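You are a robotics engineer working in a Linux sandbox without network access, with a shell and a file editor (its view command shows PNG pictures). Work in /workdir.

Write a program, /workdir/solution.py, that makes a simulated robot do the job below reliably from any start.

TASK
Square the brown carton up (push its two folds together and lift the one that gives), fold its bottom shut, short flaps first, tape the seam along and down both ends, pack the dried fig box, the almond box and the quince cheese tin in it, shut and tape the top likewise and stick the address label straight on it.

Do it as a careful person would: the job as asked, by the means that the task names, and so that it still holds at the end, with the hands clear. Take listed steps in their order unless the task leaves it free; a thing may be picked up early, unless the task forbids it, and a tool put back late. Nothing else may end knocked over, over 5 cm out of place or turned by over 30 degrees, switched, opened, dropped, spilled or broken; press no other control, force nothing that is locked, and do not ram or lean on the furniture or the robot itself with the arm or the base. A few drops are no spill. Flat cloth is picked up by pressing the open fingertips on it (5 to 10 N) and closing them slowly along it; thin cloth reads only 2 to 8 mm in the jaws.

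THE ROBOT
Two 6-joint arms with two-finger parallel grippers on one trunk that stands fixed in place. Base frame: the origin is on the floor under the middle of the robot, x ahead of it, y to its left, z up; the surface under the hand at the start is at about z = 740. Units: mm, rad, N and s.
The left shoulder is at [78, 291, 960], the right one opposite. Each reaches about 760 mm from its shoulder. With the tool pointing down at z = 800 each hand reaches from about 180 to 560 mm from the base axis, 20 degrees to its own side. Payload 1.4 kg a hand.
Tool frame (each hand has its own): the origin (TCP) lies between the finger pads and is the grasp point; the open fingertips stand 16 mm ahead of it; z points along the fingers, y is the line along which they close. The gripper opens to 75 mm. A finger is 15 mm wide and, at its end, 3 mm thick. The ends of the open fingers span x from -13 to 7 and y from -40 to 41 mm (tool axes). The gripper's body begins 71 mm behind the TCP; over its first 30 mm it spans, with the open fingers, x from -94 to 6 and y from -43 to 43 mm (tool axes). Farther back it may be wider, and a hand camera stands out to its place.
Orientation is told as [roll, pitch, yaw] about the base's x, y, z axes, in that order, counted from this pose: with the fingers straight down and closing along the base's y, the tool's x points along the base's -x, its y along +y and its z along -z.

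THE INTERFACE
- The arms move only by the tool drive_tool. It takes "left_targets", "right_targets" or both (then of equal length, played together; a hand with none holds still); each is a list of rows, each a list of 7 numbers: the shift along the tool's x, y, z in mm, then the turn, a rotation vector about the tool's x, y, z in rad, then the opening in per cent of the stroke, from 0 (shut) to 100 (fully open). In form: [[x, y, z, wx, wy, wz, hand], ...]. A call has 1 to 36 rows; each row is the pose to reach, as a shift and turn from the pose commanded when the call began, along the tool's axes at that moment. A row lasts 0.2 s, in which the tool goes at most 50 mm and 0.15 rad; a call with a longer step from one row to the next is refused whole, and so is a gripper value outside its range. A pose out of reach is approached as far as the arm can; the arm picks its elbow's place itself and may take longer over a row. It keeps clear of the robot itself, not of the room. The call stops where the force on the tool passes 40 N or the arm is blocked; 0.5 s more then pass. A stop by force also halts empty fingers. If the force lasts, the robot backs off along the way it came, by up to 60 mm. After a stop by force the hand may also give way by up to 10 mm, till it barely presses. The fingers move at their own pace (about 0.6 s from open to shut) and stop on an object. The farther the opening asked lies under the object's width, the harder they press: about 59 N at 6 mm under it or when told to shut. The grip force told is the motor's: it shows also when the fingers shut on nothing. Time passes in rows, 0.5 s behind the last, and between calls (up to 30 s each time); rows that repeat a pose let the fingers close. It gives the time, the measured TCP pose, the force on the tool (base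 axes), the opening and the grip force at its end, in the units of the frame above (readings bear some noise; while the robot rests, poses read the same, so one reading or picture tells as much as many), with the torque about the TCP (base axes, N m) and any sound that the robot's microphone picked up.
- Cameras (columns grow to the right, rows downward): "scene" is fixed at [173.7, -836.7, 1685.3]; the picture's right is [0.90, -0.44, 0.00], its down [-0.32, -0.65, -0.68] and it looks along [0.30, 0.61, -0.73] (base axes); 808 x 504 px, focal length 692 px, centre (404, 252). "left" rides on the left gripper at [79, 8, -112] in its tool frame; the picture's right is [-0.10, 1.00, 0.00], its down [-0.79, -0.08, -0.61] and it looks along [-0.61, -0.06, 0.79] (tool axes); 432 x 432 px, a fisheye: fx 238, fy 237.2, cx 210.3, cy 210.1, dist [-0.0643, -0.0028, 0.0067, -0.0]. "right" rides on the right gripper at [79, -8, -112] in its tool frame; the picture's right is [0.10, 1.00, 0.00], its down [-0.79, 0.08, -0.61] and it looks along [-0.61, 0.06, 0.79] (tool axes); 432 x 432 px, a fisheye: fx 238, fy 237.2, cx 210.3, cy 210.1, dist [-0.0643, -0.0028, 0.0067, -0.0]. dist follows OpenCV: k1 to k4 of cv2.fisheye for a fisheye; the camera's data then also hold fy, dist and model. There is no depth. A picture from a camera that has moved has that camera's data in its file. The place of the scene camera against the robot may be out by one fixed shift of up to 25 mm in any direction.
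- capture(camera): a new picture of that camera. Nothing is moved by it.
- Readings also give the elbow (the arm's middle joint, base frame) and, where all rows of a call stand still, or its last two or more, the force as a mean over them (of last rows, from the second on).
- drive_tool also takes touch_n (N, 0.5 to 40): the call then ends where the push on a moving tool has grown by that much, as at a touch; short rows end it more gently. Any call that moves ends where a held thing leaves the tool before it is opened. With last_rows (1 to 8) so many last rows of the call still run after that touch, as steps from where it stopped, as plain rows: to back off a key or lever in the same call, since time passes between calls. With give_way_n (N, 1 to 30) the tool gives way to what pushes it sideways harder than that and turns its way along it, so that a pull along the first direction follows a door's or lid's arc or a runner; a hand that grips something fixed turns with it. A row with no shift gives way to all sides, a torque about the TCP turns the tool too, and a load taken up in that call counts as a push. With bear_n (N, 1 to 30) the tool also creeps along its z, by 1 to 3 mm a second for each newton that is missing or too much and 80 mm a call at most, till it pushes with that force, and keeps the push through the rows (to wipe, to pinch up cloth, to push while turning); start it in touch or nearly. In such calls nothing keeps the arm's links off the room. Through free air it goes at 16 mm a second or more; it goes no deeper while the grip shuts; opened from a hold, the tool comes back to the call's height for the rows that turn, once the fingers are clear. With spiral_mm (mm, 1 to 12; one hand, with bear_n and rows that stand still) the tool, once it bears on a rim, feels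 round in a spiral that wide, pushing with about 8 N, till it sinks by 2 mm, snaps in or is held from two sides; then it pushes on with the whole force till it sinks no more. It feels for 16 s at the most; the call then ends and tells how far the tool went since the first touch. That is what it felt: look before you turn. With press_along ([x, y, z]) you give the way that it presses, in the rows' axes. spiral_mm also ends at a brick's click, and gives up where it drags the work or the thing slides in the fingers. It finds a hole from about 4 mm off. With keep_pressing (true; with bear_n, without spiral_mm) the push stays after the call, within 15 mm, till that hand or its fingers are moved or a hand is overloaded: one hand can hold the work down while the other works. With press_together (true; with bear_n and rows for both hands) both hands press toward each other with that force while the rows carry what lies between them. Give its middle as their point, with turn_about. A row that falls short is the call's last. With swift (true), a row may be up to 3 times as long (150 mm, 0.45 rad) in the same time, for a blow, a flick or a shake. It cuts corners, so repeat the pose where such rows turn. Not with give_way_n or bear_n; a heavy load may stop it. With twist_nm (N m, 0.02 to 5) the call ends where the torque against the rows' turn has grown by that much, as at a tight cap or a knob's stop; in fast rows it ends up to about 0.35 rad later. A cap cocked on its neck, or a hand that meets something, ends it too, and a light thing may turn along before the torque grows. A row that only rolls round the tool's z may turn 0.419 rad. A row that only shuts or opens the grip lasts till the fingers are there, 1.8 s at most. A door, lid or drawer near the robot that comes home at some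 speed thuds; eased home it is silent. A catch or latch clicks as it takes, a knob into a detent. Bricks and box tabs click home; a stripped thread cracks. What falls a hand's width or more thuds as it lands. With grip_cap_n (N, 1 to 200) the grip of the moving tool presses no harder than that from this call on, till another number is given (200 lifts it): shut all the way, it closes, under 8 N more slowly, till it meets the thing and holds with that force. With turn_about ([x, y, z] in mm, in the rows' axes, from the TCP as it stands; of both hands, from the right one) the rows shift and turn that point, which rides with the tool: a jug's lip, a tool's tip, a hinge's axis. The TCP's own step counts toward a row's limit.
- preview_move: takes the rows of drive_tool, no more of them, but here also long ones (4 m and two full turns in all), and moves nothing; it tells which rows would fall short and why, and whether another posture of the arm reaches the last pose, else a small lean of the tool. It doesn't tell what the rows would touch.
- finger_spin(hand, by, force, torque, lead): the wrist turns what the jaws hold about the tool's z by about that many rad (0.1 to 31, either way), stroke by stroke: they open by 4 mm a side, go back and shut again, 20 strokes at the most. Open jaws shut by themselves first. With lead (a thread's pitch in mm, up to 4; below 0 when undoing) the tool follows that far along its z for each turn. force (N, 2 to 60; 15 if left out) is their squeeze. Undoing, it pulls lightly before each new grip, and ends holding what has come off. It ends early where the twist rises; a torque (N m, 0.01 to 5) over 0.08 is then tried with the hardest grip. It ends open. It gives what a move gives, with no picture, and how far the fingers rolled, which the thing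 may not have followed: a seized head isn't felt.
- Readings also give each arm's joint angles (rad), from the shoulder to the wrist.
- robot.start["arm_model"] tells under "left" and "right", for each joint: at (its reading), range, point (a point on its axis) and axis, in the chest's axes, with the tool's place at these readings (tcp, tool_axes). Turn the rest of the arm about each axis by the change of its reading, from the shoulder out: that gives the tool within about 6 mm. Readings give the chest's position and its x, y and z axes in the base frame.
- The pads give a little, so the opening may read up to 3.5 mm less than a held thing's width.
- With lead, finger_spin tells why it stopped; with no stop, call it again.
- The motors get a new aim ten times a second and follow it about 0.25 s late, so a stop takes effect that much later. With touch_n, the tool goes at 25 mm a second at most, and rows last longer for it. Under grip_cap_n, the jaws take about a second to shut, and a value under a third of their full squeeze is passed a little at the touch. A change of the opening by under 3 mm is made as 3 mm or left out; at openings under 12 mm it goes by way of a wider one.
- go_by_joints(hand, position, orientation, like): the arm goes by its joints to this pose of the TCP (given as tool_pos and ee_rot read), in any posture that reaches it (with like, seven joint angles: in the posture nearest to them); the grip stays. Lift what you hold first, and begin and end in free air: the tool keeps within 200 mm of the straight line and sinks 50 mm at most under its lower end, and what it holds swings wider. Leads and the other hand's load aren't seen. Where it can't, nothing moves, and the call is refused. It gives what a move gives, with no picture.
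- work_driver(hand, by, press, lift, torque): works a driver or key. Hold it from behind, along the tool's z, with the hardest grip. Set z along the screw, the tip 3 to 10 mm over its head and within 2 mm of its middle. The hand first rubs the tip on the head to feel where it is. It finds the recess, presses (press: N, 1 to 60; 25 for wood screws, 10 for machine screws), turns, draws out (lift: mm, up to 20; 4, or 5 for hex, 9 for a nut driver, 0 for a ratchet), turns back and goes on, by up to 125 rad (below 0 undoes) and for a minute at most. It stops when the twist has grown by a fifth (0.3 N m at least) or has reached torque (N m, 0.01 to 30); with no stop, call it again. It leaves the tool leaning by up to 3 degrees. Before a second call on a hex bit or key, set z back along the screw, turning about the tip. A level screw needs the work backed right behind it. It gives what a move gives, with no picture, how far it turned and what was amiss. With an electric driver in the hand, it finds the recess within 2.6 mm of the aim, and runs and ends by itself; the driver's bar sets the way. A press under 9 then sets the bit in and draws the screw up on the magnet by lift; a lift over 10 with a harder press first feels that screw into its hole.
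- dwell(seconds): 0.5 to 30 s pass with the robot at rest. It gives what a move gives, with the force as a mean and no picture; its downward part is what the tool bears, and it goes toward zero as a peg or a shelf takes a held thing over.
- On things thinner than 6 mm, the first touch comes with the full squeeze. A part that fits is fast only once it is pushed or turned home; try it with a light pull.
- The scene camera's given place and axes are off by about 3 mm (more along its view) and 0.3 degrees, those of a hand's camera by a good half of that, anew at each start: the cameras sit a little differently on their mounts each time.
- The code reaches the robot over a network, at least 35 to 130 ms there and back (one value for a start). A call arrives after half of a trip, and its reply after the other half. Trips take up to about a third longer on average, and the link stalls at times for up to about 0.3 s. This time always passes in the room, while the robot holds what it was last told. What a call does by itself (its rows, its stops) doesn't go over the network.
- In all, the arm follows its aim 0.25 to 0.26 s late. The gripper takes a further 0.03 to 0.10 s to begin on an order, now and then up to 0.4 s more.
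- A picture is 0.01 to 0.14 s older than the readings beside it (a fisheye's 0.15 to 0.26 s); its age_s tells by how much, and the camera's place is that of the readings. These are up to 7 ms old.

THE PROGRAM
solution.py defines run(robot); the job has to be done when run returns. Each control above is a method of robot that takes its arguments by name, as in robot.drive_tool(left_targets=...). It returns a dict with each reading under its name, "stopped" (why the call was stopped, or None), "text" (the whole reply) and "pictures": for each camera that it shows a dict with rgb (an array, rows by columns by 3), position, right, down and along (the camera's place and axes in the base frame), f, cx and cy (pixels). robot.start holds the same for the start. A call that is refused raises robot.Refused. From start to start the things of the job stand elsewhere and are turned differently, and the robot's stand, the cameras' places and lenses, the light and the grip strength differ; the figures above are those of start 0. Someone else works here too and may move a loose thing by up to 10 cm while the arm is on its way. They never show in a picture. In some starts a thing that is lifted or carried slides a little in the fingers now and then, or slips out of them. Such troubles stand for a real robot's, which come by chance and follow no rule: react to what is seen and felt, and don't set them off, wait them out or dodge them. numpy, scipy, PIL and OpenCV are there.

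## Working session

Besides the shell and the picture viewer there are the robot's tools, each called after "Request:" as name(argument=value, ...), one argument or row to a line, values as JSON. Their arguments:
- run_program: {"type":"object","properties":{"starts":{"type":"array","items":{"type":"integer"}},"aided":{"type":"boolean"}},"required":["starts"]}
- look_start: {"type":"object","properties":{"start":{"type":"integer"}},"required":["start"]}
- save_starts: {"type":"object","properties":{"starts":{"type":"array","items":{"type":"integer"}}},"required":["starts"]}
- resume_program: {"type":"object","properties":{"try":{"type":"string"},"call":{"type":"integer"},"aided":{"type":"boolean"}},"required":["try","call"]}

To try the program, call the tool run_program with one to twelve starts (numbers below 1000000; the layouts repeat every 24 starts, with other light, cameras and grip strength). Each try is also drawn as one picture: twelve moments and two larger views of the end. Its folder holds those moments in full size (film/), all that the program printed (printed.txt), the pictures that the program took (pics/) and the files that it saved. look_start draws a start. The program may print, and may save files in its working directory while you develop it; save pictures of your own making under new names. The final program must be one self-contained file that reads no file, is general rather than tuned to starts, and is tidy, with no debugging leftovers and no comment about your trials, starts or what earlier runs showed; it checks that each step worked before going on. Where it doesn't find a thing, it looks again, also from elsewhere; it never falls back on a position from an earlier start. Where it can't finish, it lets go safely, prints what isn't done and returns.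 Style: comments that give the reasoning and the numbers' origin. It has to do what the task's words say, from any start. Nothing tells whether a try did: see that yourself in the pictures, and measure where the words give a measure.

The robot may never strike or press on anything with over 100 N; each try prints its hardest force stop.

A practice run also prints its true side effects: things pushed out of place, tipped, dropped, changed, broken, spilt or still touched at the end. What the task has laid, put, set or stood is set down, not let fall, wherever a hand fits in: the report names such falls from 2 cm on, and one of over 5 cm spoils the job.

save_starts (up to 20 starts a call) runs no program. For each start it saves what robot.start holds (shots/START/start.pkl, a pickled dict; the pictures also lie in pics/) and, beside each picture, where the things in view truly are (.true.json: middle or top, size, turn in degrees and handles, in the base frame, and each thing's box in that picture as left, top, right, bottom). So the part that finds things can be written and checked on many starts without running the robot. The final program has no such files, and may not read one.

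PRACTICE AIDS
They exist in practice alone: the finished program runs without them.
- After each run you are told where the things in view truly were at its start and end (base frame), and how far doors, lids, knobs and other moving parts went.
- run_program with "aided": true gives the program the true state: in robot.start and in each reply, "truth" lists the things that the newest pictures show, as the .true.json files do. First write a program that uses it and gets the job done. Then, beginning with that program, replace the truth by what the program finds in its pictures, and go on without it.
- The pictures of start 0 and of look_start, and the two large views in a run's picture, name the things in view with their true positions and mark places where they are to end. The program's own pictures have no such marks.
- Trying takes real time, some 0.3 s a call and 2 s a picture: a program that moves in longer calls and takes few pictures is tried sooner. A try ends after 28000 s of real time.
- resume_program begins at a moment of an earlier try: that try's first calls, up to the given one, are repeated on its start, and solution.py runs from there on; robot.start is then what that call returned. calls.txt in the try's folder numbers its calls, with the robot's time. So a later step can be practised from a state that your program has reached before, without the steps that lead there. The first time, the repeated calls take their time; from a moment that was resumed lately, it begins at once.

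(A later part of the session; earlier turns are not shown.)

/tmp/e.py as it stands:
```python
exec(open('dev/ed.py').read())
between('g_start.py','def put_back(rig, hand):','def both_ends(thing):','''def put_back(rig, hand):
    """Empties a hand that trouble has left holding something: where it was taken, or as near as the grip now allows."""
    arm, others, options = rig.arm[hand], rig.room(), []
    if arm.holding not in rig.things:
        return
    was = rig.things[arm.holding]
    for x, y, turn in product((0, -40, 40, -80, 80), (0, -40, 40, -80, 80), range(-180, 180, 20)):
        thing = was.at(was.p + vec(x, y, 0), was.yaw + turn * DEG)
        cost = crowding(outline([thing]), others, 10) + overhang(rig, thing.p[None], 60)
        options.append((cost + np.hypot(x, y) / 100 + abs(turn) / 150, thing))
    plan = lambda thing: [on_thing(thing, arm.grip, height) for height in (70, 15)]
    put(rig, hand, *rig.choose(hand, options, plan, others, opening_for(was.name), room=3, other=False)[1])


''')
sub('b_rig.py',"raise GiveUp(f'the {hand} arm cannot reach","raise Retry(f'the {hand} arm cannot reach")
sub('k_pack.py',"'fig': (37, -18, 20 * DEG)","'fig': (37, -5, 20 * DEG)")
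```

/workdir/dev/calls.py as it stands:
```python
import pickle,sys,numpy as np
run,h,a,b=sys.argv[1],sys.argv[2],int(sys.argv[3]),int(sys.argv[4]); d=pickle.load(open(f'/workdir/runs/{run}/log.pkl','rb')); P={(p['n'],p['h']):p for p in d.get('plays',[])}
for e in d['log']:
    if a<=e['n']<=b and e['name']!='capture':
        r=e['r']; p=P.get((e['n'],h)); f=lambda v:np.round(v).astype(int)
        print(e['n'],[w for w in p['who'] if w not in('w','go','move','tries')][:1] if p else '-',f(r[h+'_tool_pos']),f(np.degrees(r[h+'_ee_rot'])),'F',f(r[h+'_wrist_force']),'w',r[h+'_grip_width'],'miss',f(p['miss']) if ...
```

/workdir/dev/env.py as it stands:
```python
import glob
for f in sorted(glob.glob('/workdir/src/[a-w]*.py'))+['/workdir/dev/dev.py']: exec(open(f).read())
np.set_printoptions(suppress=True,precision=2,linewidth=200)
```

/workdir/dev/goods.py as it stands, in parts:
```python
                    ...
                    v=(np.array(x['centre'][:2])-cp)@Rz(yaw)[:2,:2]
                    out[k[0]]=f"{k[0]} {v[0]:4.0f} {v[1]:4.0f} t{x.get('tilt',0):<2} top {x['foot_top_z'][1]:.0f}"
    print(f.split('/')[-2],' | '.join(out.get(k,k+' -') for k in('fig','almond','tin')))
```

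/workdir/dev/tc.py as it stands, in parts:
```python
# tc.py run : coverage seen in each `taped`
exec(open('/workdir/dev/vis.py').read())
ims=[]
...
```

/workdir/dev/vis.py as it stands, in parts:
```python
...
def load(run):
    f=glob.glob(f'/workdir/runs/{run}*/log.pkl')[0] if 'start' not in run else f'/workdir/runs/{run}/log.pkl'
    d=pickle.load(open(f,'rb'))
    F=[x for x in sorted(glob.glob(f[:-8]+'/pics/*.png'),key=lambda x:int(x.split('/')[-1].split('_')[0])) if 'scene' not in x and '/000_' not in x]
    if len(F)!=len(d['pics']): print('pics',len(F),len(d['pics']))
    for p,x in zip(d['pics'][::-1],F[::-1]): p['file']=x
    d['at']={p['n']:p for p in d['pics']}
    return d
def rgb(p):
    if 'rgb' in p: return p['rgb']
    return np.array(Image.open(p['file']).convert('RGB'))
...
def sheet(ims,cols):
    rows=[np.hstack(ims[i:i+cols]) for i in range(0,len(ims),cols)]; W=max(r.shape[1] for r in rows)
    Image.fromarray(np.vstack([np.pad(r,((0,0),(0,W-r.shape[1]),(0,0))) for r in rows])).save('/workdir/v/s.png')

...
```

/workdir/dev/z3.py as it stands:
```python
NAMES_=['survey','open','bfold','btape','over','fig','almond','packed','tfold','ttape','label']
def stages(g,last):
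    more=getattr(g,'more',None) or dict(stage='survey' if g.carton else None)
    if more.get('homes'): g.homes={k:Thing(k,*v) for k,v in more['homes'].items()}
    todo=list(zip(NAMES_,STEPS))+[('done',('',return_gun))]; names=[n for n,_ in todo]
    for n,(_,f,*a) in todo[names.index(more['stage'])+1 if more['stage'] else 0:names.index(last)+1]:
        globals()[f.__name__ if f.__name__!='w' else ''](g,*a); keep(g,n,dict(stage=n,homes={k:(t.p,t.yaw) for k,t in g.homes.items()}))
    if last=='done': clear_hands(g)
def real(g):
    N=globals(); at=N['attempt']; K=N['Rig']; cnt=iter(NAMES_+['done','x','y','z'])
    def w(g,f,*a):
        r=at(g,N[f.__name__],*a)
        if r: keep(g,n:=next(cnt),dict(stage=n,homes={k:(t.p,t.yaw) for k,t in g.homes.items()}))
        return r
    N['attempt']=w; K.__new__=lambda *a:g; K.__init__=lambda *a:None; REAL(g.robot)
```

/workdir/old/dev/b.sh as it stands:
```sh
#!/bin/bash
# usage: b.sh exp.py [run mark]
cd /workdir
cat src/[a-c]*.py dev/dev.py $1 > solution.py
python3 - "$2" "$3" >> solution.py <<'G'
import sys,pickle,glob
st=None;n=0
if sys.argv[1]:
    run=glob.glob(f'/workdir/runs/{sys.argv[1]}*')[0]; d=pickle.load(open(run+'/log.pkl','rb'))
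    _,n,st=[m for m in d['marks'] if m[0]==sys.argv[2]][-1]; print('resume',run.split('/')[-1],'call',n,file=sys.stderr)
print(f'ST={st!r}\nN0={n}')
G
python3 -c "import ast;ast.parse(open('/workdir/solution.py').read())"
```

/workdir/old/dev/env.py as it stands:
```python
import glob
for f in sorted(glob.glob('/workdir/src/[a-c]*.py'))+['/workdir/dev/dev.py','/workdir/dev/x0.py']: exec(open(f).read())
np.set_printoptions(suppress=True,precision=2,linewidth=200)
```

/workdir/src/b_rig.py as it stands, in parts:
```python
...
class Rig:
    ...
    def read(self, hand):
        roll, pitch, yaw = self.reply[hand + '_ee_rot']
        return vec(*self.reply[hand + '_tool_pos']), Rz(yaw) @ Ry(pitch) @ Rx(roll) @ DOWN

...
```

```bash
cd /workdir && sed -i "s/'g_start.py'/'g_start'/; s/'b_rig.py'/'b_rig'/; s/'k_pack.py'/'k_pack'/" /tmp/e.py && python3 /tmp/e.py && cat src/d_eye.py src/e_find.py
```

```text
# ---------------------------------------------------------------- pictures

BINS = 12                     # directions that edges are sorted by


class Picture:
    """A hand camera's picture. p and R are the camera's true place and its axes (right, down, along)."""

    def __init__(self, data, arm, reading, balls):
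        self.data, self.arm, self.hand, self.reading, self.known = data, arm, arm.hand, reading, {}
        self.p, self.R = p, R = self.place(arm.offset, arm.shift, arm.eye)
        light = cv2.GaussianBlur(data['rgb'].astype(np.float32), (0, 0), 0.8)
        red, green, blue = np.moveaxis(np.log(light + 6), -1, 0)
        self.tone = np.log(light.mean(2) + 12)
        self.redness, self.yellowness, self.bright = red - green, green - blue, light.max(2)
        # What the arms hide, and the corners beyond the lens's circle, are left out.
        hidden = np.zeros(self.tone.shape, np.uint8)
        for centre, uv, radius in zip(balls[0] - p, self.project(balls[0]), balls[1]):
            if centre @ R[:, 2] > 0.35 * norm(centre) and norm(centre) > 1.5 * radius + 20:
                cv2.circle(hidden, tuple(uv.astype(int).tolist()), int(data['f'] * (1.3 * radius + 1.5) / norm(centre) + 1), 1, -1)
        v, u = np.indices(hidden.shape)
        self.free = ((cv2.morphologyEx(hidden, cv2.MORPH_CLOSE, np.ones((15, 15))) == 0)
                     & (np.hypot(u - data['cx'], v - data['cy']) < 232))
        self.free[:3] = self.free[-3:] = self.free[:, :3] = self.free[:, -3:] = False

    def place(self, offset, shift, eye):
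        """The camera's pose if the joints, the arm's base and the camera's mount are out by this much."""
        p, R = fk(self.hand, self.reading + offset)
        return p + shift + R @ (self.arm.fixing[0] + eye[:3]), R @ rot(eye[3:]) @ self.arm.fixing[1]

    def bend(self, angle):
        return angle * np.polyval([*self.data['dist'][::-1], 1], angle * angle)

    def project(self, points):
        v, d = (points - self.p) @ self.R, self.data
        aside = np.maximum(np.hypot(v[..., 0], v[..., 1]), 1e-6)
        scale = self.bend(np.arctan2(aside, v[..., 2])) / aside
        return v[..., :2] * scale[..., None] * (d['f'], d['fy']) + (d['cx'], d['cy'])

    def onto(self, uv, height):
        """Where the pixels' rays meet a level plane."""
        d, angles = self.data, np.linspace(0, 1.5, 300)
        xy = (uv - vec(d['cx'], d['cy'])) / (d['f'], d['fy'])
        aside = np.maximum(np.linalg.norm(xy, axis=-1, keepdims=True), 1e-9)
        angle = np.interp(aside, self.bend(angles), angles)
        rays = np.concatenate([xy / aside * np.sin(angle), np.cos(angle)], -1) @ self.R.T
        return self.p + rays * (height - self.p[2]) / np.minimum(rays[..., 2:], -0.05)

    def pixels(self, uv):
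        return tuple(np.clip((uv[..., i] + 0.5).astype(int), 0, self.free.shape[1 - i] - 1) for i in (1, 0))

    def shows(self, points):
        return self.free[self.pixels(self.project(points))]

    def mask(self, colour):
        """The limits lie midway between the things' colours under many lights; the browns go by the table's own."""
        a, b = self.redness, self.yellowness
        red, yellow, bright = self.arm.wood
        gain = self.bright / bright
        return self.free & {
            'brown': lambda: (a > 0.05) & (a < 0.62) & (b > 0.17),
            'wood': lambda: (a > 0.55 * red) & (b > 0.4 * yellow),
            'card': lambda: (a > 0.45 * red) & (a < red) & (b > 0.5 * yellow) & (b < 0.92 * yellow) & (gain > 1.35),
            'yellow': lambda: (a > 0.05) & (a < red + 0.04) & (b > 0.8 * yellow) & (gain > 1.85),
            'green': lambda: (a < -0.03) & (b > 0.3),
            'purple': lambda: (a > 0.15) & (b < -0.15),
            'red': lambda: (a > 0.62) & (b > -0.1) & (b < a - 0.2),
            'white': lambda: (a > -0.2) & (a < 0.55 * red) & (b > -0.2) & (b < 0.5 * yellow) & (gain > 1.15)}[colour]()

    def table_colour(self):
        """In a view of the table, the wood is the darker part of what is brown."""
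        brown = self.mask('brown')
        low, high = np.percentile(self.bright[brown], (15, 45)) if brown.any() else (0, 0)
        wood = brown & (self.bright >= low) & (self.bright <= high)
        return [np.median(layer[wood]) for layer in (self.redness, self.yellowness, self.bright)] if wood.any() else self.arm.wood

    def blobs(self, colour):
        """Outlines of the patches of one colour, the largest first."""
        mask = cv2.morphologyEx(self.mask(colour).astype(np.uint8), cv2.MORPH_CLOSE, np.ones((3, 3)))
        outlines = cv2.findContours(mask, cv2.RETR_EXTERNAL, cv2.CHAIN_APPROX_NONE)[0]
        return sorted((o for o in outlines if cv2.contourArea(o) > 60), key=cv2.contourArea, reverse=True)

    def edges(self, colour):
        """The edge points beside a colour, for each direction and pixel the nearest of them, and how sharp it is there."""
        if colour not in self.known:
            self.known[colour] = self.find_edges(colour)
        return self.known[colour]

    def find_edges(self, colour):
        layers = [self.tone] + [0.7 * cv2.GaussianBlur(c, (0, 0), 0.7) for c in (self.redness, 0.5 * self.yellowness)]
        slopes = np.array([[cv2.Sobel(c, cv2.CV_32F, i, 1 - i) / 8 for c in layers] for i in (1, 0)])
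        du, dv = np.take_along_axis(slopes, np.hypot(*slopes).argmax(0)[None, None], 1)[:, 0]
        steep = np.hypot(du, dv)
        grain = max(float(np.median(steep[self.mask('brown') | (steep == steep.min())])), 0.005)
        ridge = cv2.Canny((du * 2e4).astype(np.int16), (dv * 2e4).astype(np.int16), 4e4 * grain, 7e4 * grain, L2gradient=True)
        if colour in ('brown', 'yellow'):
            beside = cv2.dilate(self.mask(colour).astype(np.uint8), np.ones((5, 5)))
        else:                 # only the patches' outlines count, not the print on them
            beside = cv2.drawContours(np.zeros_like(ridge), self.blobs(colour), -1, 1, 4)
        v, u = np.nonzero((ridge > 0) & (beside > 0) & self.free)
        across = np.column_stack([du[v, u], dv[v, u]]) / steep[v, u, None]
        before, after = (ndimage.map_coordinates(steep, [v + s * across[:, 1], u + s * across[:, 0]], order=1) for s in (-1, 1))
        peak = np.clip((after - before) / np.maximum(4 * steep[v, u] - 2 * (before + after), 1e-6), -0.7, 0.7)
        spots = np.vstack([(-1e3, -1e3), np.column_stack([u, v]) + across * peak[:, None]])
        nearest = np.zeros((BINS,) + ridge.shape, np.int32)
        for k in range(BINS):
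            members = np.nonzero(abs(wrap(np.arctan2(across[:, 1], across[:, 0]) - k * np.pi / BINS, np.pi)) < 0.33)[0]
            sheet = np.ones_like(ridge)
            sheet[v[members], u[members]] = 0
            labels = cv2.distanceTransformWithLabels(sheet, cv2.DIST_L2, 5, labelType=cv2.DIST_LABEL_PIXEL)[1]
            nearest[k] = np.r_[0, members + 1][labels]
        return spots, nearest, np.minimum(cv2.dilate(steep, np.ones((3, 3))) / (10 * grain), 1)

    def misses(self, colour, uv, normal):
        """From each pixel to the nearest edge of its direction: the way across the edge, and the squared distance."""
        spots, nearest, _ = self.edges(colour)
        bins = np.round(np.arctan2(normal[..., 1], normal[..., 0]) * BINS / np.pi).astype(int) % BINS
        way = spots[nearest[(bins, *self.pixels(uv))]] - uv
        across = way[..., 0] * normal[..., 0] + way[..., 1] * normal[..., 1]
        return across, 0.85 * across ** 2 + 0.15 * (way[..., 0] ** 2 + way[..., 1] ** 2)

    def trace(self, points, tangents):
        """Pixels of edge points, the edges' normals there, and weights that are less for foreshortened edges."""
        uv = self.project(points)
        step = self.project(points + 0.1 * tangents) - uv
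        length = np.maximum(np.hypot(step[..., 0], step[..., 1]), 1e-9)
        return uv, step[..., ::-1] * (-1, 1) / length[..., None], np.minimum(length * 2, 1) * self.free[self.pixels(uv)]


def cast(origin, rays, boxes):
    """How far each ray goes till it meets a box, and that face's normal."""
    far, normal = np.full(len(rays), 1e4), np.zeros_like(rays)
    for box in boxes:
        o, d = (origin - box.centre) @ box.R, rays @ box.R + 1e-12
        enter = -o / d - box.half / abs(d)
        t = enter.max(1)
        hit = np.nonzero((t < (-o / d + box.half / abs(d)).min(1)) & (t > 0) & (t < far))[0]
        far[hit], normal[hit] = t[hit], box.R.T[enter[hit].argmax(1)]
    return far, normal


def visible(picture, colour, points, tangents, solids):
    """Which edge points show: those on the outline, and on the carton also where faces meet or overlap."""
    seen = picture.shows(points)
    if not solids:
        return seen
    index = np.nonzero(seen)[0]
    sight = points[index] - picture.p
    aside = np.cross(sight, tangents[index])
    aside *= 0.5 / np.maximum(np.linalg.norm(aside, axis=1, keepdims=True), 1e-9)
    reach = np.linalg.norm(sight, axis=1)
    (a, face_a), (b, face_b) = (cast(picture.p, (sight + s * aside) / reach[:, None], solids) for s in (1, -1))
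    edge = (abs((face_a * face_b).sum(1)) < 0.97) | (abs(a - b) > 5) if colour == 'brown' else abs(a - b) > 1e3
    seen[index] = edge & (abs(np.minimum(a, b) - reach) < 2) | (np.minimum(a, b) > 5e3)
    return seen


def box_shape(boxes):
    """A shape is its edge points, the steps between them, and the solids that hide some of them."""
    points, tangents = [], []
    for box in boxes:
        for axis in np.nonzero(box.half > 5)[0]:
            count = int(box.half[axis] / 3.5)
            ends = box.half * np.roll([(0, 1, 1), (0, 1, -1), (0, -1, 1), (0, -1, -1)], axis, 1) @ box.R.T
            step = box.R[:, axis] * 2 * box.half[axis] / count
            points.append((box.centre + ends[:, None] + np.outer(np.arange(count) + (1 - count) / 2, step)).reshape(-1, 3))
            tangents.append(np.broadcast_to(step, (4 * count, 3)))
    return np.vstack(points), np.vstack(tangents), boxes


def sweep(picture, colour, shape, pivot, reach, turn, step, count=3):
    """The best few shifts on the table and turns about the pivot, of a grid that goes this far each way."""
    points, tangents, solids = shape
    seen = np.nonzero(visible(picture, colour, points, tangents, solids) | ~picture.shows(points) & (reach > 60))[0]
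    seen = seen[::len(seen) // 90 + 1]
    points, tangents = points[seen] - pivot, tangents[seen]
    if len(seen) < 5:
        return [np.zeros(3)]
    line = np.arange(-(reach // step), reach // step + 1) * step
    shifts = np.array([(x, y, 0) for x in line for y in line])
    yaws = np.linspace(-turn, turn, 2 * int(turn * np.linalg.norm(points[:, :2], axis=1).mean() / step / 1.4) + 1)
    blur = 0.6 * step * picture.data['f'] / norm(pivot - picture.p)
    scores = []
    for yaw in yaws * (len(yaws) > 1):
        uv, normal, weight = picture.trace(pivot + points @ Rz(yaw).T + shifts[:, None], tangents @ Rz(yaw).T)
        scores.append((weight * (np.exp(-picture.misses(colour, uv, normal)[1] / (2 * blur ** 2)) - 0.25)).sum(1))
    scores = np.reshape(scores, (len(yaws), len(line), len(line)))
    peaks = np.argwhere(scores == ndimage.maximum_filter(scores, 3))
    peaks = peaks[np.argsort(-scores[tuple(peaks.T)])[:count]]
    return [vec(line[i], line[j], yaws[k] * (len(yaws) > 1)) for k, i, j in peaks]


def refine(picture, colour, shape, x, spread, blur=4.0, tries=6):
    """Fits the numbers x of shape(x) to the picture's edges; spread is how far each may well be off.

    Returns them with their covariance, the length of edge that was matched, and its share of all that should show.
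    """
    x, spread, rng = np.array(x, float), np.asarray(spread, float), np.random.default_rng(0)
    moved = np.zeros(len(x))
    for blurs, count in ((np.geomspace(blur, 0.9, 7), tries), ((1.2, 0.9, 0.7, 0.7), 1)):
        points, tangents, solids = shape(x + moved * spread)
        seen = visible(picture, colour, points, tangents, solids)
        uv, normal, weight = picture.trace(points[seen], tangents[seen])
        slope = np.stack([picture.project(shape(x + (moved + e) * spread)[0][seen]) - uv
                          for e in np.eye(len(x)) * 0.01], -1) * 100
        pull = np.einsum('ni,nik->nk', normal, slope)
        # The boards' double edges can be mistaken for each other, so several nearby guesses are followed down.
        stiffness = np.maximum(np.sqrt((pull ** 2 * weight[:, None]).sum(0) / max(weight.sum(), 1)), 1e-9)
        steps = rng.normal(size=(count, len(x))) * np.minimum(0.6, blur / 2 / stiffness) * (np.arange(count) > 0)[:, None]
        for width in blurs:
            across, miss = picture.misses(colour, uv + np.einsum('nik,ck->cni', slope, steps), normal)
            match = weight * np.exp(-miss / (2 * width ** 2))
            trust = match / (8 * width ** 2)              # neighbouring points do not err independently
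            normals = np.einsum('cn,nj,nk->cjk', trust, pull, pull, optimize=True) + np.eye(len(x))
            steps = steps + np.linalg.solve(normals, ((trust * across) @ pull - moved - steps)[..., None])[..., 0]
        best = np.argmax(match.sum(1) / 8 - ((moved + steps) ** 2).sum(1) / 2)
        moved = moved + steps[best]
    matched = float(weight @ (miss[best] < 1.5))
    return Fit(x + moved * spread, np.linalg.inv(normals[best]) * np.outer(spread, spread), matched,
               matched / max(weight.sum(), 1))


class Fit:
    def __init__(self, x, covariance, matched, share):
        self.x, self.covariance, self.matched, self.share = x, covariance, matched, share
        self.score = matched * (1 - 0.3 / max(share, 1e-3))      # three edge points in ten match by chance


# ---------------------------------------------------------------- finding things

GOODS = {'fig': vec(100, 52, 36), 'almond': vec(85, 50, 34), 'tin': vec(52, 52, 44)}
LABEL = vec(114, 76, 0.2)


def ring(radius, height, count=36):
    out = Rz(np.arange(count) * 2 * np.pi / count)
    return out[..., 0] * radius + Z * height, out[..., 1] * radius * 2 * np.pi / count, []


def lines(*corners):
    """The edge points of a run of straight lines."""
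    legs = [(a, b, int(norm(b - a) / 7)) for a, b in zip(corners, corners[1:])]
    return (np.vstack([a + np.outer((np.arange(n) + 0.5) / n, b - a) for a, b, n in legs]),
            np.vstack([np.tile((b - a) / n, (n, 1)) for a, b, n in legs]), [])


def solid(centre, size):
    return box_shape([Box(centre, np.eye(3), size)])


def joined(*shapes):
    points, tangents, solids = zip(*shapes)
    return np.vstack(points), np.vstack(tangents), sum(solids, [])


def placed(shape, p, R):
    return p + shape[0] @ R.T, shape[1] @ R.T, [Box(p + R @ b.centre, R @ b.R, 2 * b.half) for b in shape[2]]


class Kind:
    """A thing's colour and outline in its own frame, the height of that frame as it stands, and the room it takes."""

    def __init__(self, colour, shape, height, turn, room):
        self.colour, self.shape, self.height, self.turn, self.room = colour, shape, TABLE + height, turn, room


# Sizes as measured in the pictures. `turn` is how far each way a thing has to be turned to try all its poses. The
# label's x points from its free end into the feeder; the gun's frame lies in its hub, with x to its front and z up.
KINDS = {
    'fig': Kind('purple', solid(NOTHING, GOODS['fig']), 18, SQUARE, (NOTHING, GOODS['fig'])),
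    'almond': Kind('green', solid(NOTHING, GOODS['almond']), 17, SQUARE, (NOTHING, GOODS['almond'])),
    'tin': Kind('yellow', ring(26, 22, 24), 22, 0, (NOTHING, GOODS['tin'])),
    'label': Kind('white', lines(*(LABEL * (x, y, 0) / 2 for x, y in ((1, 1), (1, -1), (-1, -1), (-1, 1), (1, 1)))),
                  75, 0.87, (vec(14, 0, -36), (144, 120, 78))),
    'gun': Kind('red', joined(ring(37.5, 25), solid(vec(-125, -27, 0), (127, 21, 24))), 29, np.pi,
                (vec(-36.5, -10.5, 0), (310, 130, 58))),
    'leaflet': Kind('white', lines(vec(45, 210, 90), vec(0, 210, 0), vec(0, -210, 0), vec(45, -210, 90)), 1, 0.7,
                    (vec(97, 0, 132), (194, 420, 266))),
}


class Thing(Box):
    """The room that a thing on the table takes up, with the place p and the yaw of its own frame."""

    def __init__(self, name, p, yaw):
        centre, size = KINDS[name].room
        super().__init__(p + Rz(yaw) @ centre, Rz(yaw), size)
        self.name, self.p, self.yaw = name, p, yaw

    def at(self, p, yaw):
        return Thing(self.name, p, yaw)


def fit_thing(picture, name, p, R, spread=(6, 6, 1.5, 0.005, 0.005, 0.12), blur=4.0):
    kind = KINDS[name]
    fit = refine(picture, kind.colour, lambda x: placed(kind.shape, p + x[:3], rot(x[3:]) @ R), np.zeros(6), spread, blur)
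    fit.pose = p + fit.x[:3], rot(fit.x[3:]) @ R
    return fit


def guesses(picture, name):
    """Poses of a thing on the table that roughly explain the patches of its colour."""
    kind = KINDS[name]
    if name == 'leaflet':     # it runs into the wall's white, so all of the table's back is searched
        starts = [(vec(750, 0, kind.height), 260, 20)]
    else:
        top = kind.height + kind.shape[0][:, 2].mean()
        patches = [picture.onto(outline[::3, 0], top) for outline in picture.blobs(kind.colour)[:8]]
        starts = [(vec(*patch.mean(0)[:2], kind.height), 15, 5) for patch in patches
                  if 30 < np.ptp(patch, axis=0).max() < 190 and norm(patch.mean(0)[:2]) < 1000][:4]
    return [(p + vec(*x[:2], 0), Rz(x[2])) for p, reach, step in starts
            for x in sweep(picture, kind.colour, placed(kind.shape, p, np.eye(3)), p, reach, kind.turn, step, 2)]


def locate(pictures, name, last=None):
    """The thing where the pictures agree best, or None. last is where it was seen before."""
    kind = KINDS[name]
    known = [(vec(*last.p[:2], kind.height), last.R)] if last else []
    fits = [fit_thing(picture, name, *pose, blur=5) for picture in pictures for pose in known + guesses(picture, name)]
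    enough = len(kind.shape[0]) * (0.1 if kind.shape[2] else 0.3)       # a solid hides two thirds of its edges
    fits = [fit for fit in fits if fit.matched > enough and fit.share > (0.5 if last else 0.6)]
    if not fits:
        return None
    agree = lambda a: [b for b in fits if norm(a.pose[0] - b.pose[0]) < 15]
    best = max(max(map(agree, fits), key=lambda group: sum(fit.score for fit in group)), key=lambda fit: fit.score)
    p, yaw = best.pose[0], heading(best.pose[1][:, 0])
    return Thing(name, p, yaw if name == 'gun' else wrap(yaw, np.pi))


def lying_flat(xy, yaw):
    """At yaw 0 the fold that gives is on the right, and the flaps of the end UP point to the robot."""
    return Carton(vec(*xy, TABLE + BOARD + SHORT / 2 * np.sin(FLAT)), Rz(yaw) @ Ry(-SQUARE), FLAT)


def fit_carton(picture, c, spread, blur=4.0):
    """spread: shift and turn, then the skew and the four upper flaps if they are to be fitted too."""
    def changed(x):
        x = np.r_[x, np.zeros(11 - len(x))]
        return Carton(c.p + x[:3], rot(x[3:6]) @ c.R, c.skew + x[6],
                      {**c.flaps, **{(UP, w): c.flaps[UP, w] + a for w, a in zip(WALLS, x[7:])}}, c.taped)

    fit = refine(picture, 'brown', lambda x: box_shape(changed(x).boxes()), np.zeros(len(spread)), spread, blur)
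    fit.carton = changed(fit.x)
    return fit


def search_carton(picture, c, reach, turn, step, spread, count=3):
    """The best fit among the poses that a grid around c suggests."""
    grid = sweep(picture, 'brown', box_shape(c.boxes()), c.p, reach, turn, step, count)
    blur = 0.6 * step * picture.data['f'] / norm(c.p - picture.p)
    return max((fit_carton(picture, c.but(p=c.p + vec(*x[:2], 0), R=Rz(x[2]) @ c.R), spread, max(blur, 3)) for x in grid),
               key=lambda fit: fit.score)


def swing(sightings, wall):
    """The angle of this upper flap that best fits the pictures, each of which comes with the carton as it shows it."""
    def score(picture, c, angle):
        points, tangents, flap = box_shape([c.bent(wall, angle).panels()[UP, wall]])
        seen = visible(picture, 'brown', points, tangents, c.boxes([(UP, wall)]) + flap)
        uv, normal, weight = picture.trace(points[seen], tangents[seen])
        sharp = picture.edges('brown')[2][picture.pixels(uv)]       # the table's grain makes long, but faint, edges
        return weight @ (sharp * np.exp(-picture.misses('brown', uv, normal)[1] / 8) - 0.3) - 4 * abs(angle - c.flaps[UP, wall])

    return max(np.arange(-15, 130, 3) * DEG, key=lambda angle: sum(score(*sighting, angle) for sighting in sightings))


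def refit(picture, c):
    return fit_carton(picture, c, np.multiply(leeway(c, 0.06, 0.06), 0.6), 3)


def leeway(c, skew, flaps):
    """How far the carton may be off when it was last seen or set down. A shut or flat one keeps its shape."""
    rigid = min(c.flaps[UP, w] for w in WALLS) > 85 * DEG or c.skew < 2 * FLAT
    return [6, 6, 2, 0.012, 0.012, 0.04] + ([] if rigid else [skew] + [flaps] * 4)


def best_fit(picture, shapes, give, reach, turn, step):
    """The best fit of these shapes. If that is poor, the carton may have been moved, and a grid around it is tried."""
    fit = max((fit_carton(picture, k, leeway(k, *give), 6) for k in shapes), key=lambda fit: fit.score)
    if fit.share < 0.72:
        wide = max((search_carton(picture, k, reach, turn, step, leeway(k, *give)) for k in shapes[:1] + shapes[2::3]),
                   key=lambda fit: fit.score)
        fit = wide if wide.score > 1.15 * max(fit.score, 0) + 5 else fit
    return fit


def carton_near(picture, c):
    """The carton in a close view, or None if it is not about where and as it was."""
    fit = best_fit(picture, [c.levelled()], (0.015, 0.03), 42, 0.15, 7)
    return fit if fit.matched > 50 and fit.share > 0.5 else None


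def carton_in(picture, c, flaps=()):
    """The carton in a view of all of it, up to 11 cm from c, or None. The named flaps may stand at any angle."""
    c, shapes = c.levelled(), []
    if max(c.flaps.values()) < 60 * DEG:      # till a flap is folded in, nothing holds it square
        shapes = ([c.but(skew=skew * DEG) for skew in (72, 84, 96)] if c.R[2, 2] > 0.7 else
                  [c.raised(skew * DEG) for skew in (2, 25, 45, 65, 85)])
    fit = best_fit(picture, [c] + shapes, (0.07, 0.06), 110, 0.6, 10)
    for wall in flaps:
        fit = refit(picture, fit.carton.bent(wall, swing([(picture, fit.carton)], wall)))
    return fit if fit.matched > 60 and fit.share > 0.52 else None


# ---------------------------------------------------------------- calibration

# How far the readings are out, as found on the flat carton: joints, the arm's base, the camera's mount. The last
# row is what no such constant explains, and differs from posture to posture.
ERRORS = np.r_[vec(0.8, 0.8, 0.8, 4, 1.8, 1.8) * DEG, [10] * 3, [1.5] * 3, [0.2 * DEG] * 3]
SCATTER = vec(0.1, 0.12, 0.12, 0.2, 0.15, 0.12) * DEG
ROUGH = vec(15, 15, 15, 0.07, 0.07, 0.07)


CELL = 10
CELLS = np.moveaxis(np.mgrid[100:900:CELL, -900:900:CELL, TABLE:TABLE + 1], 0, -1)[:, :, 0]


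def plan_view(pictures, colour):
    """For each cell of the table: the pictures that show this colour there, less those that show another."""
    votes = np.zeros(CELLS.shape[:2], np.float32)
    for picture in pictures:
        pixels = picture.pixels(picture.project(CELLS))
        steep = np.linalg.norm(CELLS - picture.p, axis=-1) < 3 * (picture.p[2] - TABLE)
        votes += (2.0 * picture.mask(colour)[pixels] - 1) * picture.free[pixels] * steep
    return votes


def flat_guess(pictures):
    """The flat carton's outline laid over the plan view where it covers most card."""
    votes, best = np.clip(plan_view(pictures, 'card'), -1, 1), []
    near = np.moveaxis(np.mgrid[-23:24, -23:24, 0:1], 0, -1)[:, :, 0] * CELL
    for yaw in np.arange(0, 180, 5) * DEG:
        inside = Box(NOTHING, Rz(yaw), (2 * RIM, LONG + SHORT, 1)).distance(near) < 0
        cover = cv2.filter2D(votes, -1, inside.astype(np.float32), borderType=cv2.BORDER_CONSTANT)
        best.append((cover.max(), yaw, CELLS.reshape(-1, 3)[cover.argmax()]))
    cover, yaw, p = max(best, key=lambda item: item[0])
    return lying_flat(p[:2], yaw) if cover > 200 else None


def table_top(pictures):
    """The robot stands square to the table, so its edges are where the rows and columns of wooden cells end."""
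    wood = plan_view(pictures, 'wood') > 1
    x = CELLS[wood.sum(1) > 25, 0, 0]
    y = CELLS[0, wood[CELLS[:, 0, 0] < 600].sum(0) > 6, 1]
    return Box(((x.min() + 1000) / 2, (y.min() + y.max()) / 2, TABLE), np.eye(3), (1000 - x.min(), np.ptp(y), 2000))


def good(fits):
    return [(picture, fit) for picture, fit in fits if fit.matched > 50 and fit.share > 0.5]


def calibrate(arms, sightings):
    """Finds both arms' reading errors from the flat carton's seeming poses. Returns it, and each picture's misfit."""
    whiten = []
    for picture, fit in sightings:
        _, _, points, turns = chain(picture.hand, picture.reading)
        moves = np.c_[np.cross(turns, fit.carton.p - points), turns].T * SCATTER
        whiten.append(np.linalg.inv(np.linalg.cholesky(
            fit.covariance + moves @ moves.T + np.diag([0.5] * 3 + [3e-6] * 3))))
    first = max(sightings, key=lambda sighting: sighting[1].score)[1].carton

    def unpack(x):
        errors = {h: np.split(e * ERRORS, (6, 9)) for h, e in zip(HANDS, x[:30].reshape(2, 15))}
        return errors, lying_flat(first.p[:2] + 30 * x[30:32], first.yaw + 0.1 * x[32])

    def misfit(x):
        errors, c = unpack(x)
        rows = []
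        for (picture, fit), W in zip(sightings, whiten):
            p, R = picture.place(*errors[picture.hand])
            turn = picture.R @ R.T
            rows.append(W @ np.r_[picture.p + turn @ (c.p - p) - fit.carton.p, cv2.Rodrigues(turn @ c.R @ fit.carton.R.T)[0][:, 0]])
        return np.array(rows)

    x, trust = np.zeros(33), np.ones((len(sightings), 1))
    for _ in range(3):        # a picture that was fitted wrongly loses its weight
        x = least_squares(lambda x: np.r_[(misfit(x) * trust).ravel(), x[:30]], x, max_nfev=4).x
        off = np.sqrt((misfit(x) ** 2).mean(1, keepdims=True))
        trust = 1 / (1 + (off / max(2 * np.median(off), 2)) ** 2)
    errors, c = unpack(x)
    for hand in HANDS:
        arms[hand].offset, arms[hand].shift, arms[hand].eye = errors[hand]
    return c, off[:, 0]


def calibrate_on_carton(arms, pictures):
    """Calibrates both arms on the flat carton and returns it, or None if a hand has not seen enough of it."""
    guess = {h: flat_guess([picture for picture in pictures if picture.hand == h]) for h in HANDS}
    if None in guess.values():
        return None
    # Only the slots between its flaps tell one end from the other, so all pictures decide that together.
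    yaw = {h: guess['right'].yaw + wrap(guess[h].yaw - guess['right'].yaw, np.pi) for h in HANDS}
    twins = [[(picture, search_carton(picture, lying_flat(guess[picture.hand].p[:2], yaw[picture.hand] + turn),
                                      40, 0.1, 10, ROUGH, 2)) for picture in pictures] for turn in (0, np.pi)]
    sightings = good(max(twins, key=lambda fits: sum(max(fit.score, 0) for _, fit in fits)))
    for spread in (ROUGH / 4, None):
        if min(sum(picture.hand == h for picture, _ in sightings) for h in HANDS) < 3:
            return None
        c, off = calibrate(arms, sightings)
        for picture in pictures:
            picture.p, picture.R = picture.place(picture.arm.offset, picture.arm.shift, picture.arm.eye)
        if spread is not None:
            sightings = good([(picture, fit_carton(picture, c, spread, 5)) for picture in pictures])
    return c if np.median(off) < 2 else None
```

```bash
cd /workdir && cat src/j_turn.py src/l_label.py
```

```text
# ---------------------------------------------------------------- turning the carton over

def tumble(rig):
    """Tips the carton a quarter turn away from the robot, pinched between the fingertips on its short walls.

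    The pinched spot lies on the line from the lower far edge through the centre of gravity, so that the carton hangs
    by it with this edge down. The edge slides while the carton is raised and lowered, and sticks while it goes over
    the top; the hands roll along with it.
    """
    force, rise, fall = 5.5, -10 * DEG, 26 * DEG

    def pinched():
        """The spot, and its distance and angle from that edge. The shut flaps put the weight 11 mm off the middle."""
        c = rig.carton
        forward, corners = level(c.yaw), np.vstack([box.corners() for box in c.boxes()])
        edge = c.p + forward * ((corners - c.p) @ forward).max() + Z * (TABLE - c.p[2])
        arm = 1.42 * (c.place(0, 0, -11) - edge)
        return edge + arm, norm(arm), np.arctan2(arm @ forward, arm[2])

    def state(y, turned):
        """The middle between the fingertips and the carton's yaw when it has turned this far."""
        (centre, radius, first), start = pinched(), rig.carton.yaw
        share = min(turned / (rise - first), 1)
        swing = radius * (np.sin(np.clip(first + turned, rise, fall)) - np.sin(rise))
        p = centre + (vec(400, y, 0) - centre) * share + X * swing
        return vec(p[0], p[1], TABLE + radius * np.cos(first + turned)), start * (1 - share)

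    def tumbled(y, turned):
        c, (p, yaw) = rig.carton, state(y, turned)
        turn = Rz(yaw) @ Ry(turned) @ Rz(-c.yaw)
        return c.but(p=p + turn @ (c.p - pinched()[0]), R=turn @ c.R)

    def way(hand, how, turned, off=0.0, push=0.0, bear=0.0):
        y, lean, roll = how
        p, turn = state(y, turned)
        out = level(turn + np.pi / 2) * SIDE[hand]
        # The tips only grip on an upright face while the fingers point less than 17 degrees downward.
        R = axes(level(turn) * np.sin(lean) - out * np.cos(lean) - Z * 0.17, -Z) @ Rz(SIDE[hand] * (roll - turned))
        return tip_at(p + out * (END + 2 + off), R, TIP_END, 0, Z * bear - out * push)

    def best(hand, y):
        rig.arm[hand].spot = TIP_END
        options = [(lean / 200 + abs(roll - 45) / 400, (y, lean * DEG, roll * DEG))
                   for lean, roll in product(range(0, 46, 5), range(0, 91, 15))]
        plan = lambda o: [way(hand, o, a, 0, force) for a in angles[::2]] + [way(hand, o, a, 30) for a in angles[::12]]
        return rig.choose(hand, options, plan, list(rig.things.values()), 0, room=15, other=False)

    # It goes over the top straight ahead of the robot, or as much to the right as keeps it and the left hand off the feeder.
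    angles = np.linspace(0, SQUARE, 13)
    swept = lambda y: outline([box for angle in angles[4:] for box in tumbled(y, angle).boxes()])
    y = max((-15, -40, -65, -90), key=lambda y: min(best(hand, y)[0] for hand in HANDS) + y / 500
            - crowding(swept(y), rig.things.values(), 20))
    how = {hand: best(hand, y)[1][0] for hand in HANDS}
    both = lambda angles, *a: {h: [way(h, how[h], angle, *a) for angle in angles] for h in HANDS}
    for hand in HANDS:
        rig.come(hand, way(hand, how[hand], 0, 30))
    confirm(rig, 'right')
    rig.go(**both([0], 8), speed=10)
    rig.go(**both([0], -2), speed=3)
    rig.go(**both([0], -3, force), hold=1)
    for part, bear in zip(np.split(angles[1:], 4), (1.0, 0.3, 0.0, 0.5)):
        rig.go(**both(part, -3, force, bear), speed=9, turn=0.07, hold=1)
    rig.go(**both([SQUARE], -3, force, -0.5), hold=1)
    rig.go(**both([SQUARE], 0))
    rig.go(**both([SQUARE], 30), speed=8, hold=1)
    rig.carton = tumbled(y, SQUARE)
    look(rig, 'right')


@persistent
def turn_over(rig):
    """Stands the carton on its taped end."""
    for _ in range(4):
        if rig.carton.R[2, 2] > -0.7:
            tumble(rig)
    c = rig.carton
    if c.R[2, 2] > -0.7:
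        raise GiveUp('the carton does not turn over')
    rig.carton = standing(c.p[:2], c.yaw, True).but(skew=np.pi - c.skew)


# ---------------------------------------------------------------- the label

LABEL_PINCH = vec(-40, 0, 0)      # in its frame: 17 mm into the 23 mm that stand out over the feeder
LAYING_DIP = 14 * DEG             # with its own droop, the label's far end then comes down first


def on_label(pose, dip, swing, camera, back=0.0, above=0.0, gap=None):
    """The fingers lie over and under the label's near end; pose is its middle and the way to its far end."""
    z = Rz(pose[1] + swing) @ vec(np.cos(dip), 0, -np.sin(dip))
    return tip_at(pose[0] + Rz(pose[1]) @ LABEL_PINCH - level(pose[1] + swing) * back + Z * above,
                  axes(z, camera * np.cross(Z, z)), TIP, gap)


def label_place(c):
    """On the far flap, as the leaflet shows, with its long side along the seam and 8 mm from the edge."""
    middle, (along, across, _) = seam(c)
    return middle - across * 31, heading(-along)


def laying(pose, height, swing, camera):
    """The hand comes down in an arc about the label's far end, 97 mm ahead, which touches from a height of 45 mm on."""
    return on_label(pose, LAYING_DIP, swing, camera, np.sqrt(97 ** 2 - min(height, 45) ** 2) - 97, height)


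def dab(c, at, height, gap=None, down=0.0):
    """The right fingertips on the label, this far along it, leaning away from the left hand."""
    along = seam(c)[1][0]
    return tip_at(label_place(c)[0] + along * at + Z * height, axes(-Z + 0.45 * along, along), TIP, gap, -down * Z)


def label_in(picture, p, R, spread):
    """The label's middle and heading in a picture, if it lies about so."""
    fits = [fit_thing(picture, 'label', p + R @ vec(a, b, 0), R, spread, 6) for a, b in product((0, -12, 12), repeat=2)]
    fit = max(fits, key=lambda fit: fit.score)
    return (fit.pose[0], heading(fit.pose[1][:, 0])) if fit.matched > 20 and fit.share > 0.6 else None


def peel_label(rig):
    """Takes the label by its free end and peels it off the feeder, upward and back."""
    arm = rig.arm['left']
    rig.rest('right')
    aim_camera(rig, 'left', rig.things['label'].p, vec(-0.4, 0, 1), 200)
    label = find(rig, 'left', 'label')
    pose, place = (label.p, label.yaw), label_place(rig.carton)
    options = [(abs(dip - 15) / 100 + abs(swing) / 100, dip * DEG, swing * DEG, camera)
               for dip, swing, camera in product(range(5, 41, 5), range(-30, 31, 10), (1, -1))]
    plan = lambda dip, *o: [on_label(pose, dip, *o, 45), on_label(pose, dip, *o), on_label(pose, dip, *o, 30, 50),
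                            laying(place, 80, *o), laying(place, 25, *o)]
    arm.spot = TIP
    how = rig.choose('left', options, plan, rig.room(['label']), 30)[1]
    rig.come('left', on_label(pose, *how, 45, 0, 30))
    rig.move('left', on_label(pose, *how), speed=8, hold=1)
    rig.move('left', to(gap=0), hold=4)
    arm.holding, arm.grip, arm.width = 'peeled label', how[1:], LABEL[2]
    arm.held = np.array([(0, 0, z, 40) for z in (40, 85)])
    rig.move('left', on_label(pose, *how, 5, 20), speed=5, hold=1)
    rig.move('left', on_label(pose, *how, 30, 50), on_label(pose, *how, 50, 100), speed=8, hold=1)


@persistent
def lay_label(rig):
    """The left hand lays the label down, and lets go once the right has pressed its far half on."""
    arm = rig.arm['left']
    if not arm.holding:
        peel_label(rig)
    how = arm.grip
    rig.come('left', laying(label_place(rig.carton), 80, *how))
    # Seen by the same camera as the carton, the label shows how far to the side and how askew the hand has it.
    aim_camera(rig, 'right', label_place(rig.carton)[0] + Z * 40, Z - 0.7 * seam(rig.carton)[1][0], 240)
    c = confirm(rig, 'right')
    (middle, yaw), across, pointing = label_place(c), seam(c)[1][1], heading(rig.at('left')[1][:, 2]) - how[0]
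    hanging = Rz(pointing) @ Ry(LAYING_DIP + 10 * DEG)
    expected = rig.point('left') - hanging @ LABEL_PINCH
    seen = label_in(snap(rig, 'right', True), expected, hanging, (6, 6, 6, 0.1, 0.1, 0.1))
    if not seen:
        arm.empty()
        raise Retry('the label is not in the hand')
    pose = middle - across * ((seen[0] - expected) @ across), yaw - wrap(seen[1] - pointing)
    rig.move('left', *[laying(pose, height, *how) for height in (65, 50, 38, 26, 14)], speed=6, hold=1)
    arm.held = None
    rig.arm['right'].spot = TIP
    rig.come('right', dab(c, -35, 30, 45))
    rig.move('right', dab(c, -35, 0), dab(c, -35, -2, down=8), speed=6, hold=1)
    arm.empty()
    rig.move('left', to(gap=10), hold=3)
    rig.move('left', on_label(pose, LAYING_DIP, *how, 25, 17), on_label(pose, LAYING_DIP, *how, 45, 50), speed=6, hold=1)
    rig.move('right', dab(c, -35, 0), dab(c, -35, 30), speed=10)


@persistent
def press_label(rig):
    """Presses the label on from its far end to its near end, and checks that it lies straight."""
    c = rig.carton
    rig.rest('left')
    rig.arm['right'].spot = TIP
    rig.come('right', dab(c, -50, 30, 45))
    for at in (-50, -15, 5, 25, 48):
        rig.move('right', dab(c, at, 12), dab(c, at, 0), dab(c, at, -2, down=8), speed=6, hold=1)
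        rig.move('right', dab(c, at, 0), dab(c, at, 12), speed=6)
    rig.shift('right', 30 * Z)
    picture = view(rig, 'right', label_place(c)[0], vec(-0.3, -0.6, 1), 240)
    middle, yaw = label_place(refit(picture, c).carton)
    seen = label_in(picture, middle, Rz(yaw), (8, 8, 1.5, 0.01, 0.01, 0.1))
    if not seen or abs(wrap(seen[1] - yaw)) > 5 * DEG:
        raise GiveUp('the label lies askew' if seen else 'the label is not on the carton')


def stick_label(rig):
    lay_label(rig)
    press_label(rig)
```

```bash
cd /workdir && cat src/[a-w]*.py > /tmp/all.py && wc -l /tmp/all.py && python3 - <<'E'
import ast,re,collections
s=open('/tmp/all.py').read()
print([ (n,sum(len(l)>n for l in s.splitlines())) for n in (110,120,125,130,135)])
t=ast.parse(s)
words=collections.Counter(re.findall(r'[A-Za-z_]\w*',s))
for n in ast.walk(t):
    if isinstance(n,(ast.FunctionDef,ast.ClassDef)) and words[n.name]<2: print('unused def',n.name)
    if isinstance(n,ast.Name) and isinstance(n.ctx,ast.Store) and words[n.id]<2: print('unused name',n.id,n.lineno)
    if isinstance(n,ast.Attribute) and isinstance(n.ctx,ast.Store) and words[n.attr]<2: print('unused attr',n.attr)
for f in ast.walk(t):
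    if isinstance(f,ast.FunctionDef):
        loads={x.id for x in ast.walk(f) if isinstance(x,ast.Name) and isinstance(x.ctx,ast.Load)}
        st={x.id for x in ast.walk(f) if isinstance(x,ast.Name) and isinstance(x.ctx,ast.Store)}|{a.arg for a in f.args.args}
        u=st-loads-{'_','self'}
        if u: print(f.name,'unused',u)
print([f.name for f in t.body if isinstance(f,(ast.FunctionDef,ast.ClassDef)) and not ast.get_docstring(f)])
E
which black ruff pyflakes autopep8 yapf; cat dev/b.sh; dev/L 088_start101 'return_gun' 170 | head
```

```text
2677 /tmp/all.py
[(110, 206), (120, 55), (125, 30), (130, 19), (135, 2)]
way unused {'last'}
['vec', 'norm', 'unit', 'wrap', 'rot', 'rotvec', 'Rx', 'Ry', 'Rz', 'heading', 'level', 'mount', 'fk', 'camera_axes', 'Fit', 'ring', 'solid', 'joined', 'placed', 'fit_thing', 'refit', 'good', 'view', 'outline', 'overhang', 'on_thing', 'down_to', 'opening_for', 'slide', 'grip_flap', 'leave_flap', 'return_gun', 'tape', 'fold_flaps', 'packing_grip', 'stick_label', 'run']
#!/bin/bash
# usage: b.sh exp.py|stage [run mark]
cd /workdir
if [ -f "$1" ]; then cat src/[a-w]*.py dev/dev.py dev/z3.py $1 > solution.py; else (cat src/[a-w]*.py dev/dev.py dev/z3.py; echo "def exp(g): real(g) if '$1'=='real' else stages(g,'$1')") > solution.py; fi
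python3 - "$2" "$3" >> solution.py <<'G'
import sys,pickle,glob
st=None;n=0
if sys.argv[1]:
    run=glob.glob(f'/workdir/runs/{sys.argv[1]}' if 'start' in sys.argv[1] else f'/workdir/runs/{sys.argv[1]}*')[0]; d=pickle.load(open(run+'/log.pkl','rb'))
    _,n,st=[m for m in d['marks'] if m[0]==sys.argv[2]][-1]; print('resume',run.split('/')[-1],'call',n,file=sys.stderr)
import os; print(f'ST={st!r}\nN0={n}\nPEEK={os.environ.get("PEEK","").split()}')
G
python3 -c "import ast;ast.parse(open('/workdir/solution.py').read())"
return_gun t=1772 #773
 take right gun ([-95 -28 -6] R) t=1772 #773
 [#777] gun@[436 -586]37 err [1.4 -3.3 -0.3] 0.7
 put right gun@[692 -365]-12 t=1785 #780
 [#788] gun NONE
 search right gun [692 -365 768] t=1796 #788
 [#792] gun NONE
 [#795] gun@[704 -353]2 err [-1.4 0.2 -0.5] 0.6
 !!RETRY the gun keeps being moved
 [#798 r] c=[454 -105 796] yaw 3.6 skew 93 UP n90 l90 f90 r90 m134 s0.58 | err [-1 -2 -2] [0.4 0.3 0.5] sk0 -0 -6 -0 -2which: no black in (/usr/local/sbin:/usr/local/bin:/usr/sbin:/usr/bin:/sbin:/bin)
which: no ruff in (/usr/local/sbin:/usr/local/bin:/usr/sbin:/usr/bin:/sbin:/bin)
which: no pyflakes in (/usr/local/sbin:/usr/local/bin:/usr/sbin:/usr/bin:/sbin:/bin)
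which: no autopep8 in (/usr/local/sbin:/usr/local/bin:/usr/sbin:/usr/bin:/sbin:/bin)
which: no yapf in (/usr/local/sbin:/usr/local/bin:/usr/sbin:/usr/bin:/sbin:/bin)
```

```bash
cd /workdir && export OMP_NUM_THREADS=1 && cat > /tmp/a.py <<'E'
exec(open('/workdir/dev/vis.py').read())
d=load('088_start101')
ns=[n for n in d['at'] if 775<=n]
for n in [min(d['at'])]+ns:
    p=d['at'][n]
    for t in p['truth']:
        if 'gun' in str(t.get('name','')): print(n,{k:t[k] for k in t if k in('centre','yaw','tilt','foot_top_z')})
ims=[cv2.putText(cv2.resize(rgb(d['at'][n]),None,fx=1,fy=1),str(n),(4,18),0,.6,(255,255,0),2) for n in ns[:8]]
sheet(ims,4)
E
python3 /tmp/a.py | cut -c1-260; python3 dev/calls.py 088_start101 right 778 790 | cut -c1-120; dev/L 088_start101 'return_gun' 170 | tail -n +10
```

```text
777 {'centre': [407.0, -617.0, 769.0], 'yaw': 36.0, 'tilt': 0, 'foot_top_z': [740.0, 798.0]}
783 {'centre': [651.0, -371.0, 811.0], 'yaw': -13.0, 'tilt': 0, 'foot_top_z': [781.0, 842.0]}
788 {'centre': [665.0, -368.0, 769.0], 'yaw': 1.0, 'tilt': 0, 'foot_top_z': [740.0, 798.0]}
792 {'centre': [665.0, -368.0, 769.0], 'yaw': 1.0, 'tilt': 0, 'foot_top_z': [740.0, 798.0]}
795 {'centre': [665.0, -368.0, 769.0], 'yaw': 1.0, 'tilt': 0, 'foot_top_z': [740.0, 798.0]}
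802 {'centre': [665.0, -368.0, 769.0], 'yaw': 1.0, 'tilt': 0, 'foot_top_z': [740.0, 798.0]}
808 {'centre': [658.0, -375.0, 813.0], 'yaw': -13.0, 'tilt': 1, 'foot_top_z': [783.0, 843.0]}
813 {'centre': [659.0, -372.0, 769.0], 'yaw': -3.0, 'tilt': 0, 'foot_top_z': [740.0, 798.0]}
817 {'centre': [659.0, -372.0, 769.0], 'yaw': -3.0, 'tilt': 0, 'foot_top_z': [740.0, 798.0]}
778 ['take'] [ 372 -654  766] [  4 -25  36] F [0 1 2] w 49.9 miss [-3  1  1] 
779 - [ 372 -654  765] [  4 -26  36] F [1 0 2] w 21.9 miss  
780 ['take'] [ 373 -656  804] [  3 -26  37] F [ 1 -1 -6] w 21.9 miss [-2  0 -2] 
781 ['travel'] [ 582 -371  800] [  0 -18 -10] F [ 0  0 -5] w 21.9 miss [-5  2 -5] 
782 ['settle'] [ 589 -373  803] [  1 -20 -10] F [ 0  0 -4] w 21.9 miss [2 0 4] 
784 ['put'] [ 600 -377  770] [ -1 -40  -9] F [-2  0  0] w 21.9 miss [11 -3 24] 
785 ['put'] [ 595 -376  763] [ -1 -38  -9] F [ 1 -1  3] w 21.9 miss [ 6 -3  8] 
786 - [ 594 -376  760] [ -1 -38  -9] F [-1  0  2] w 49.9 miss  
787 ['put'] [ 595 -376  824] [ -1 -39  -9] F [ 0  0 -3] w 49.9 miss [ 6 -2  0] 
789 - [ 600 -384  895] [  30   21 -101] F [ 0  0 -2] w 49.9 miss  
790 ['travel'] [ 599 -387  898] [  29   23 -105] F [-1  1 -3] w 74.8 miss [ 0  0 -1] 
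 [#798 r] c=[454 -105 796] yaw 3.6 skew 93 UP n90 l90 f90 r90 m134 s0.58 | err [-1 -2 -2] [0.4 0.3 0.5] sk0 -0 -6 -0 -2
 take right gun ([-95 -28 -6] R) t=1811 #798
 [#802] gun@[704 -352]2 err [-1.3 0.6 0.1] 1.4
 put right gun@[692 -365]-12 t=1824 #805
 [#813] gun NONE
 search right gun [692 -365 768] t=1833 #813
 [#817] gun@[702 -359]-2 err [2.1 0.4 -0.5] 0.5
== mark done call 820 t=1847 cpu 70
== mark x call 821 t=1850 cpu 70
The parcel is packed, taped and labelled.
END t=1850 calls 821 cpu 70
```

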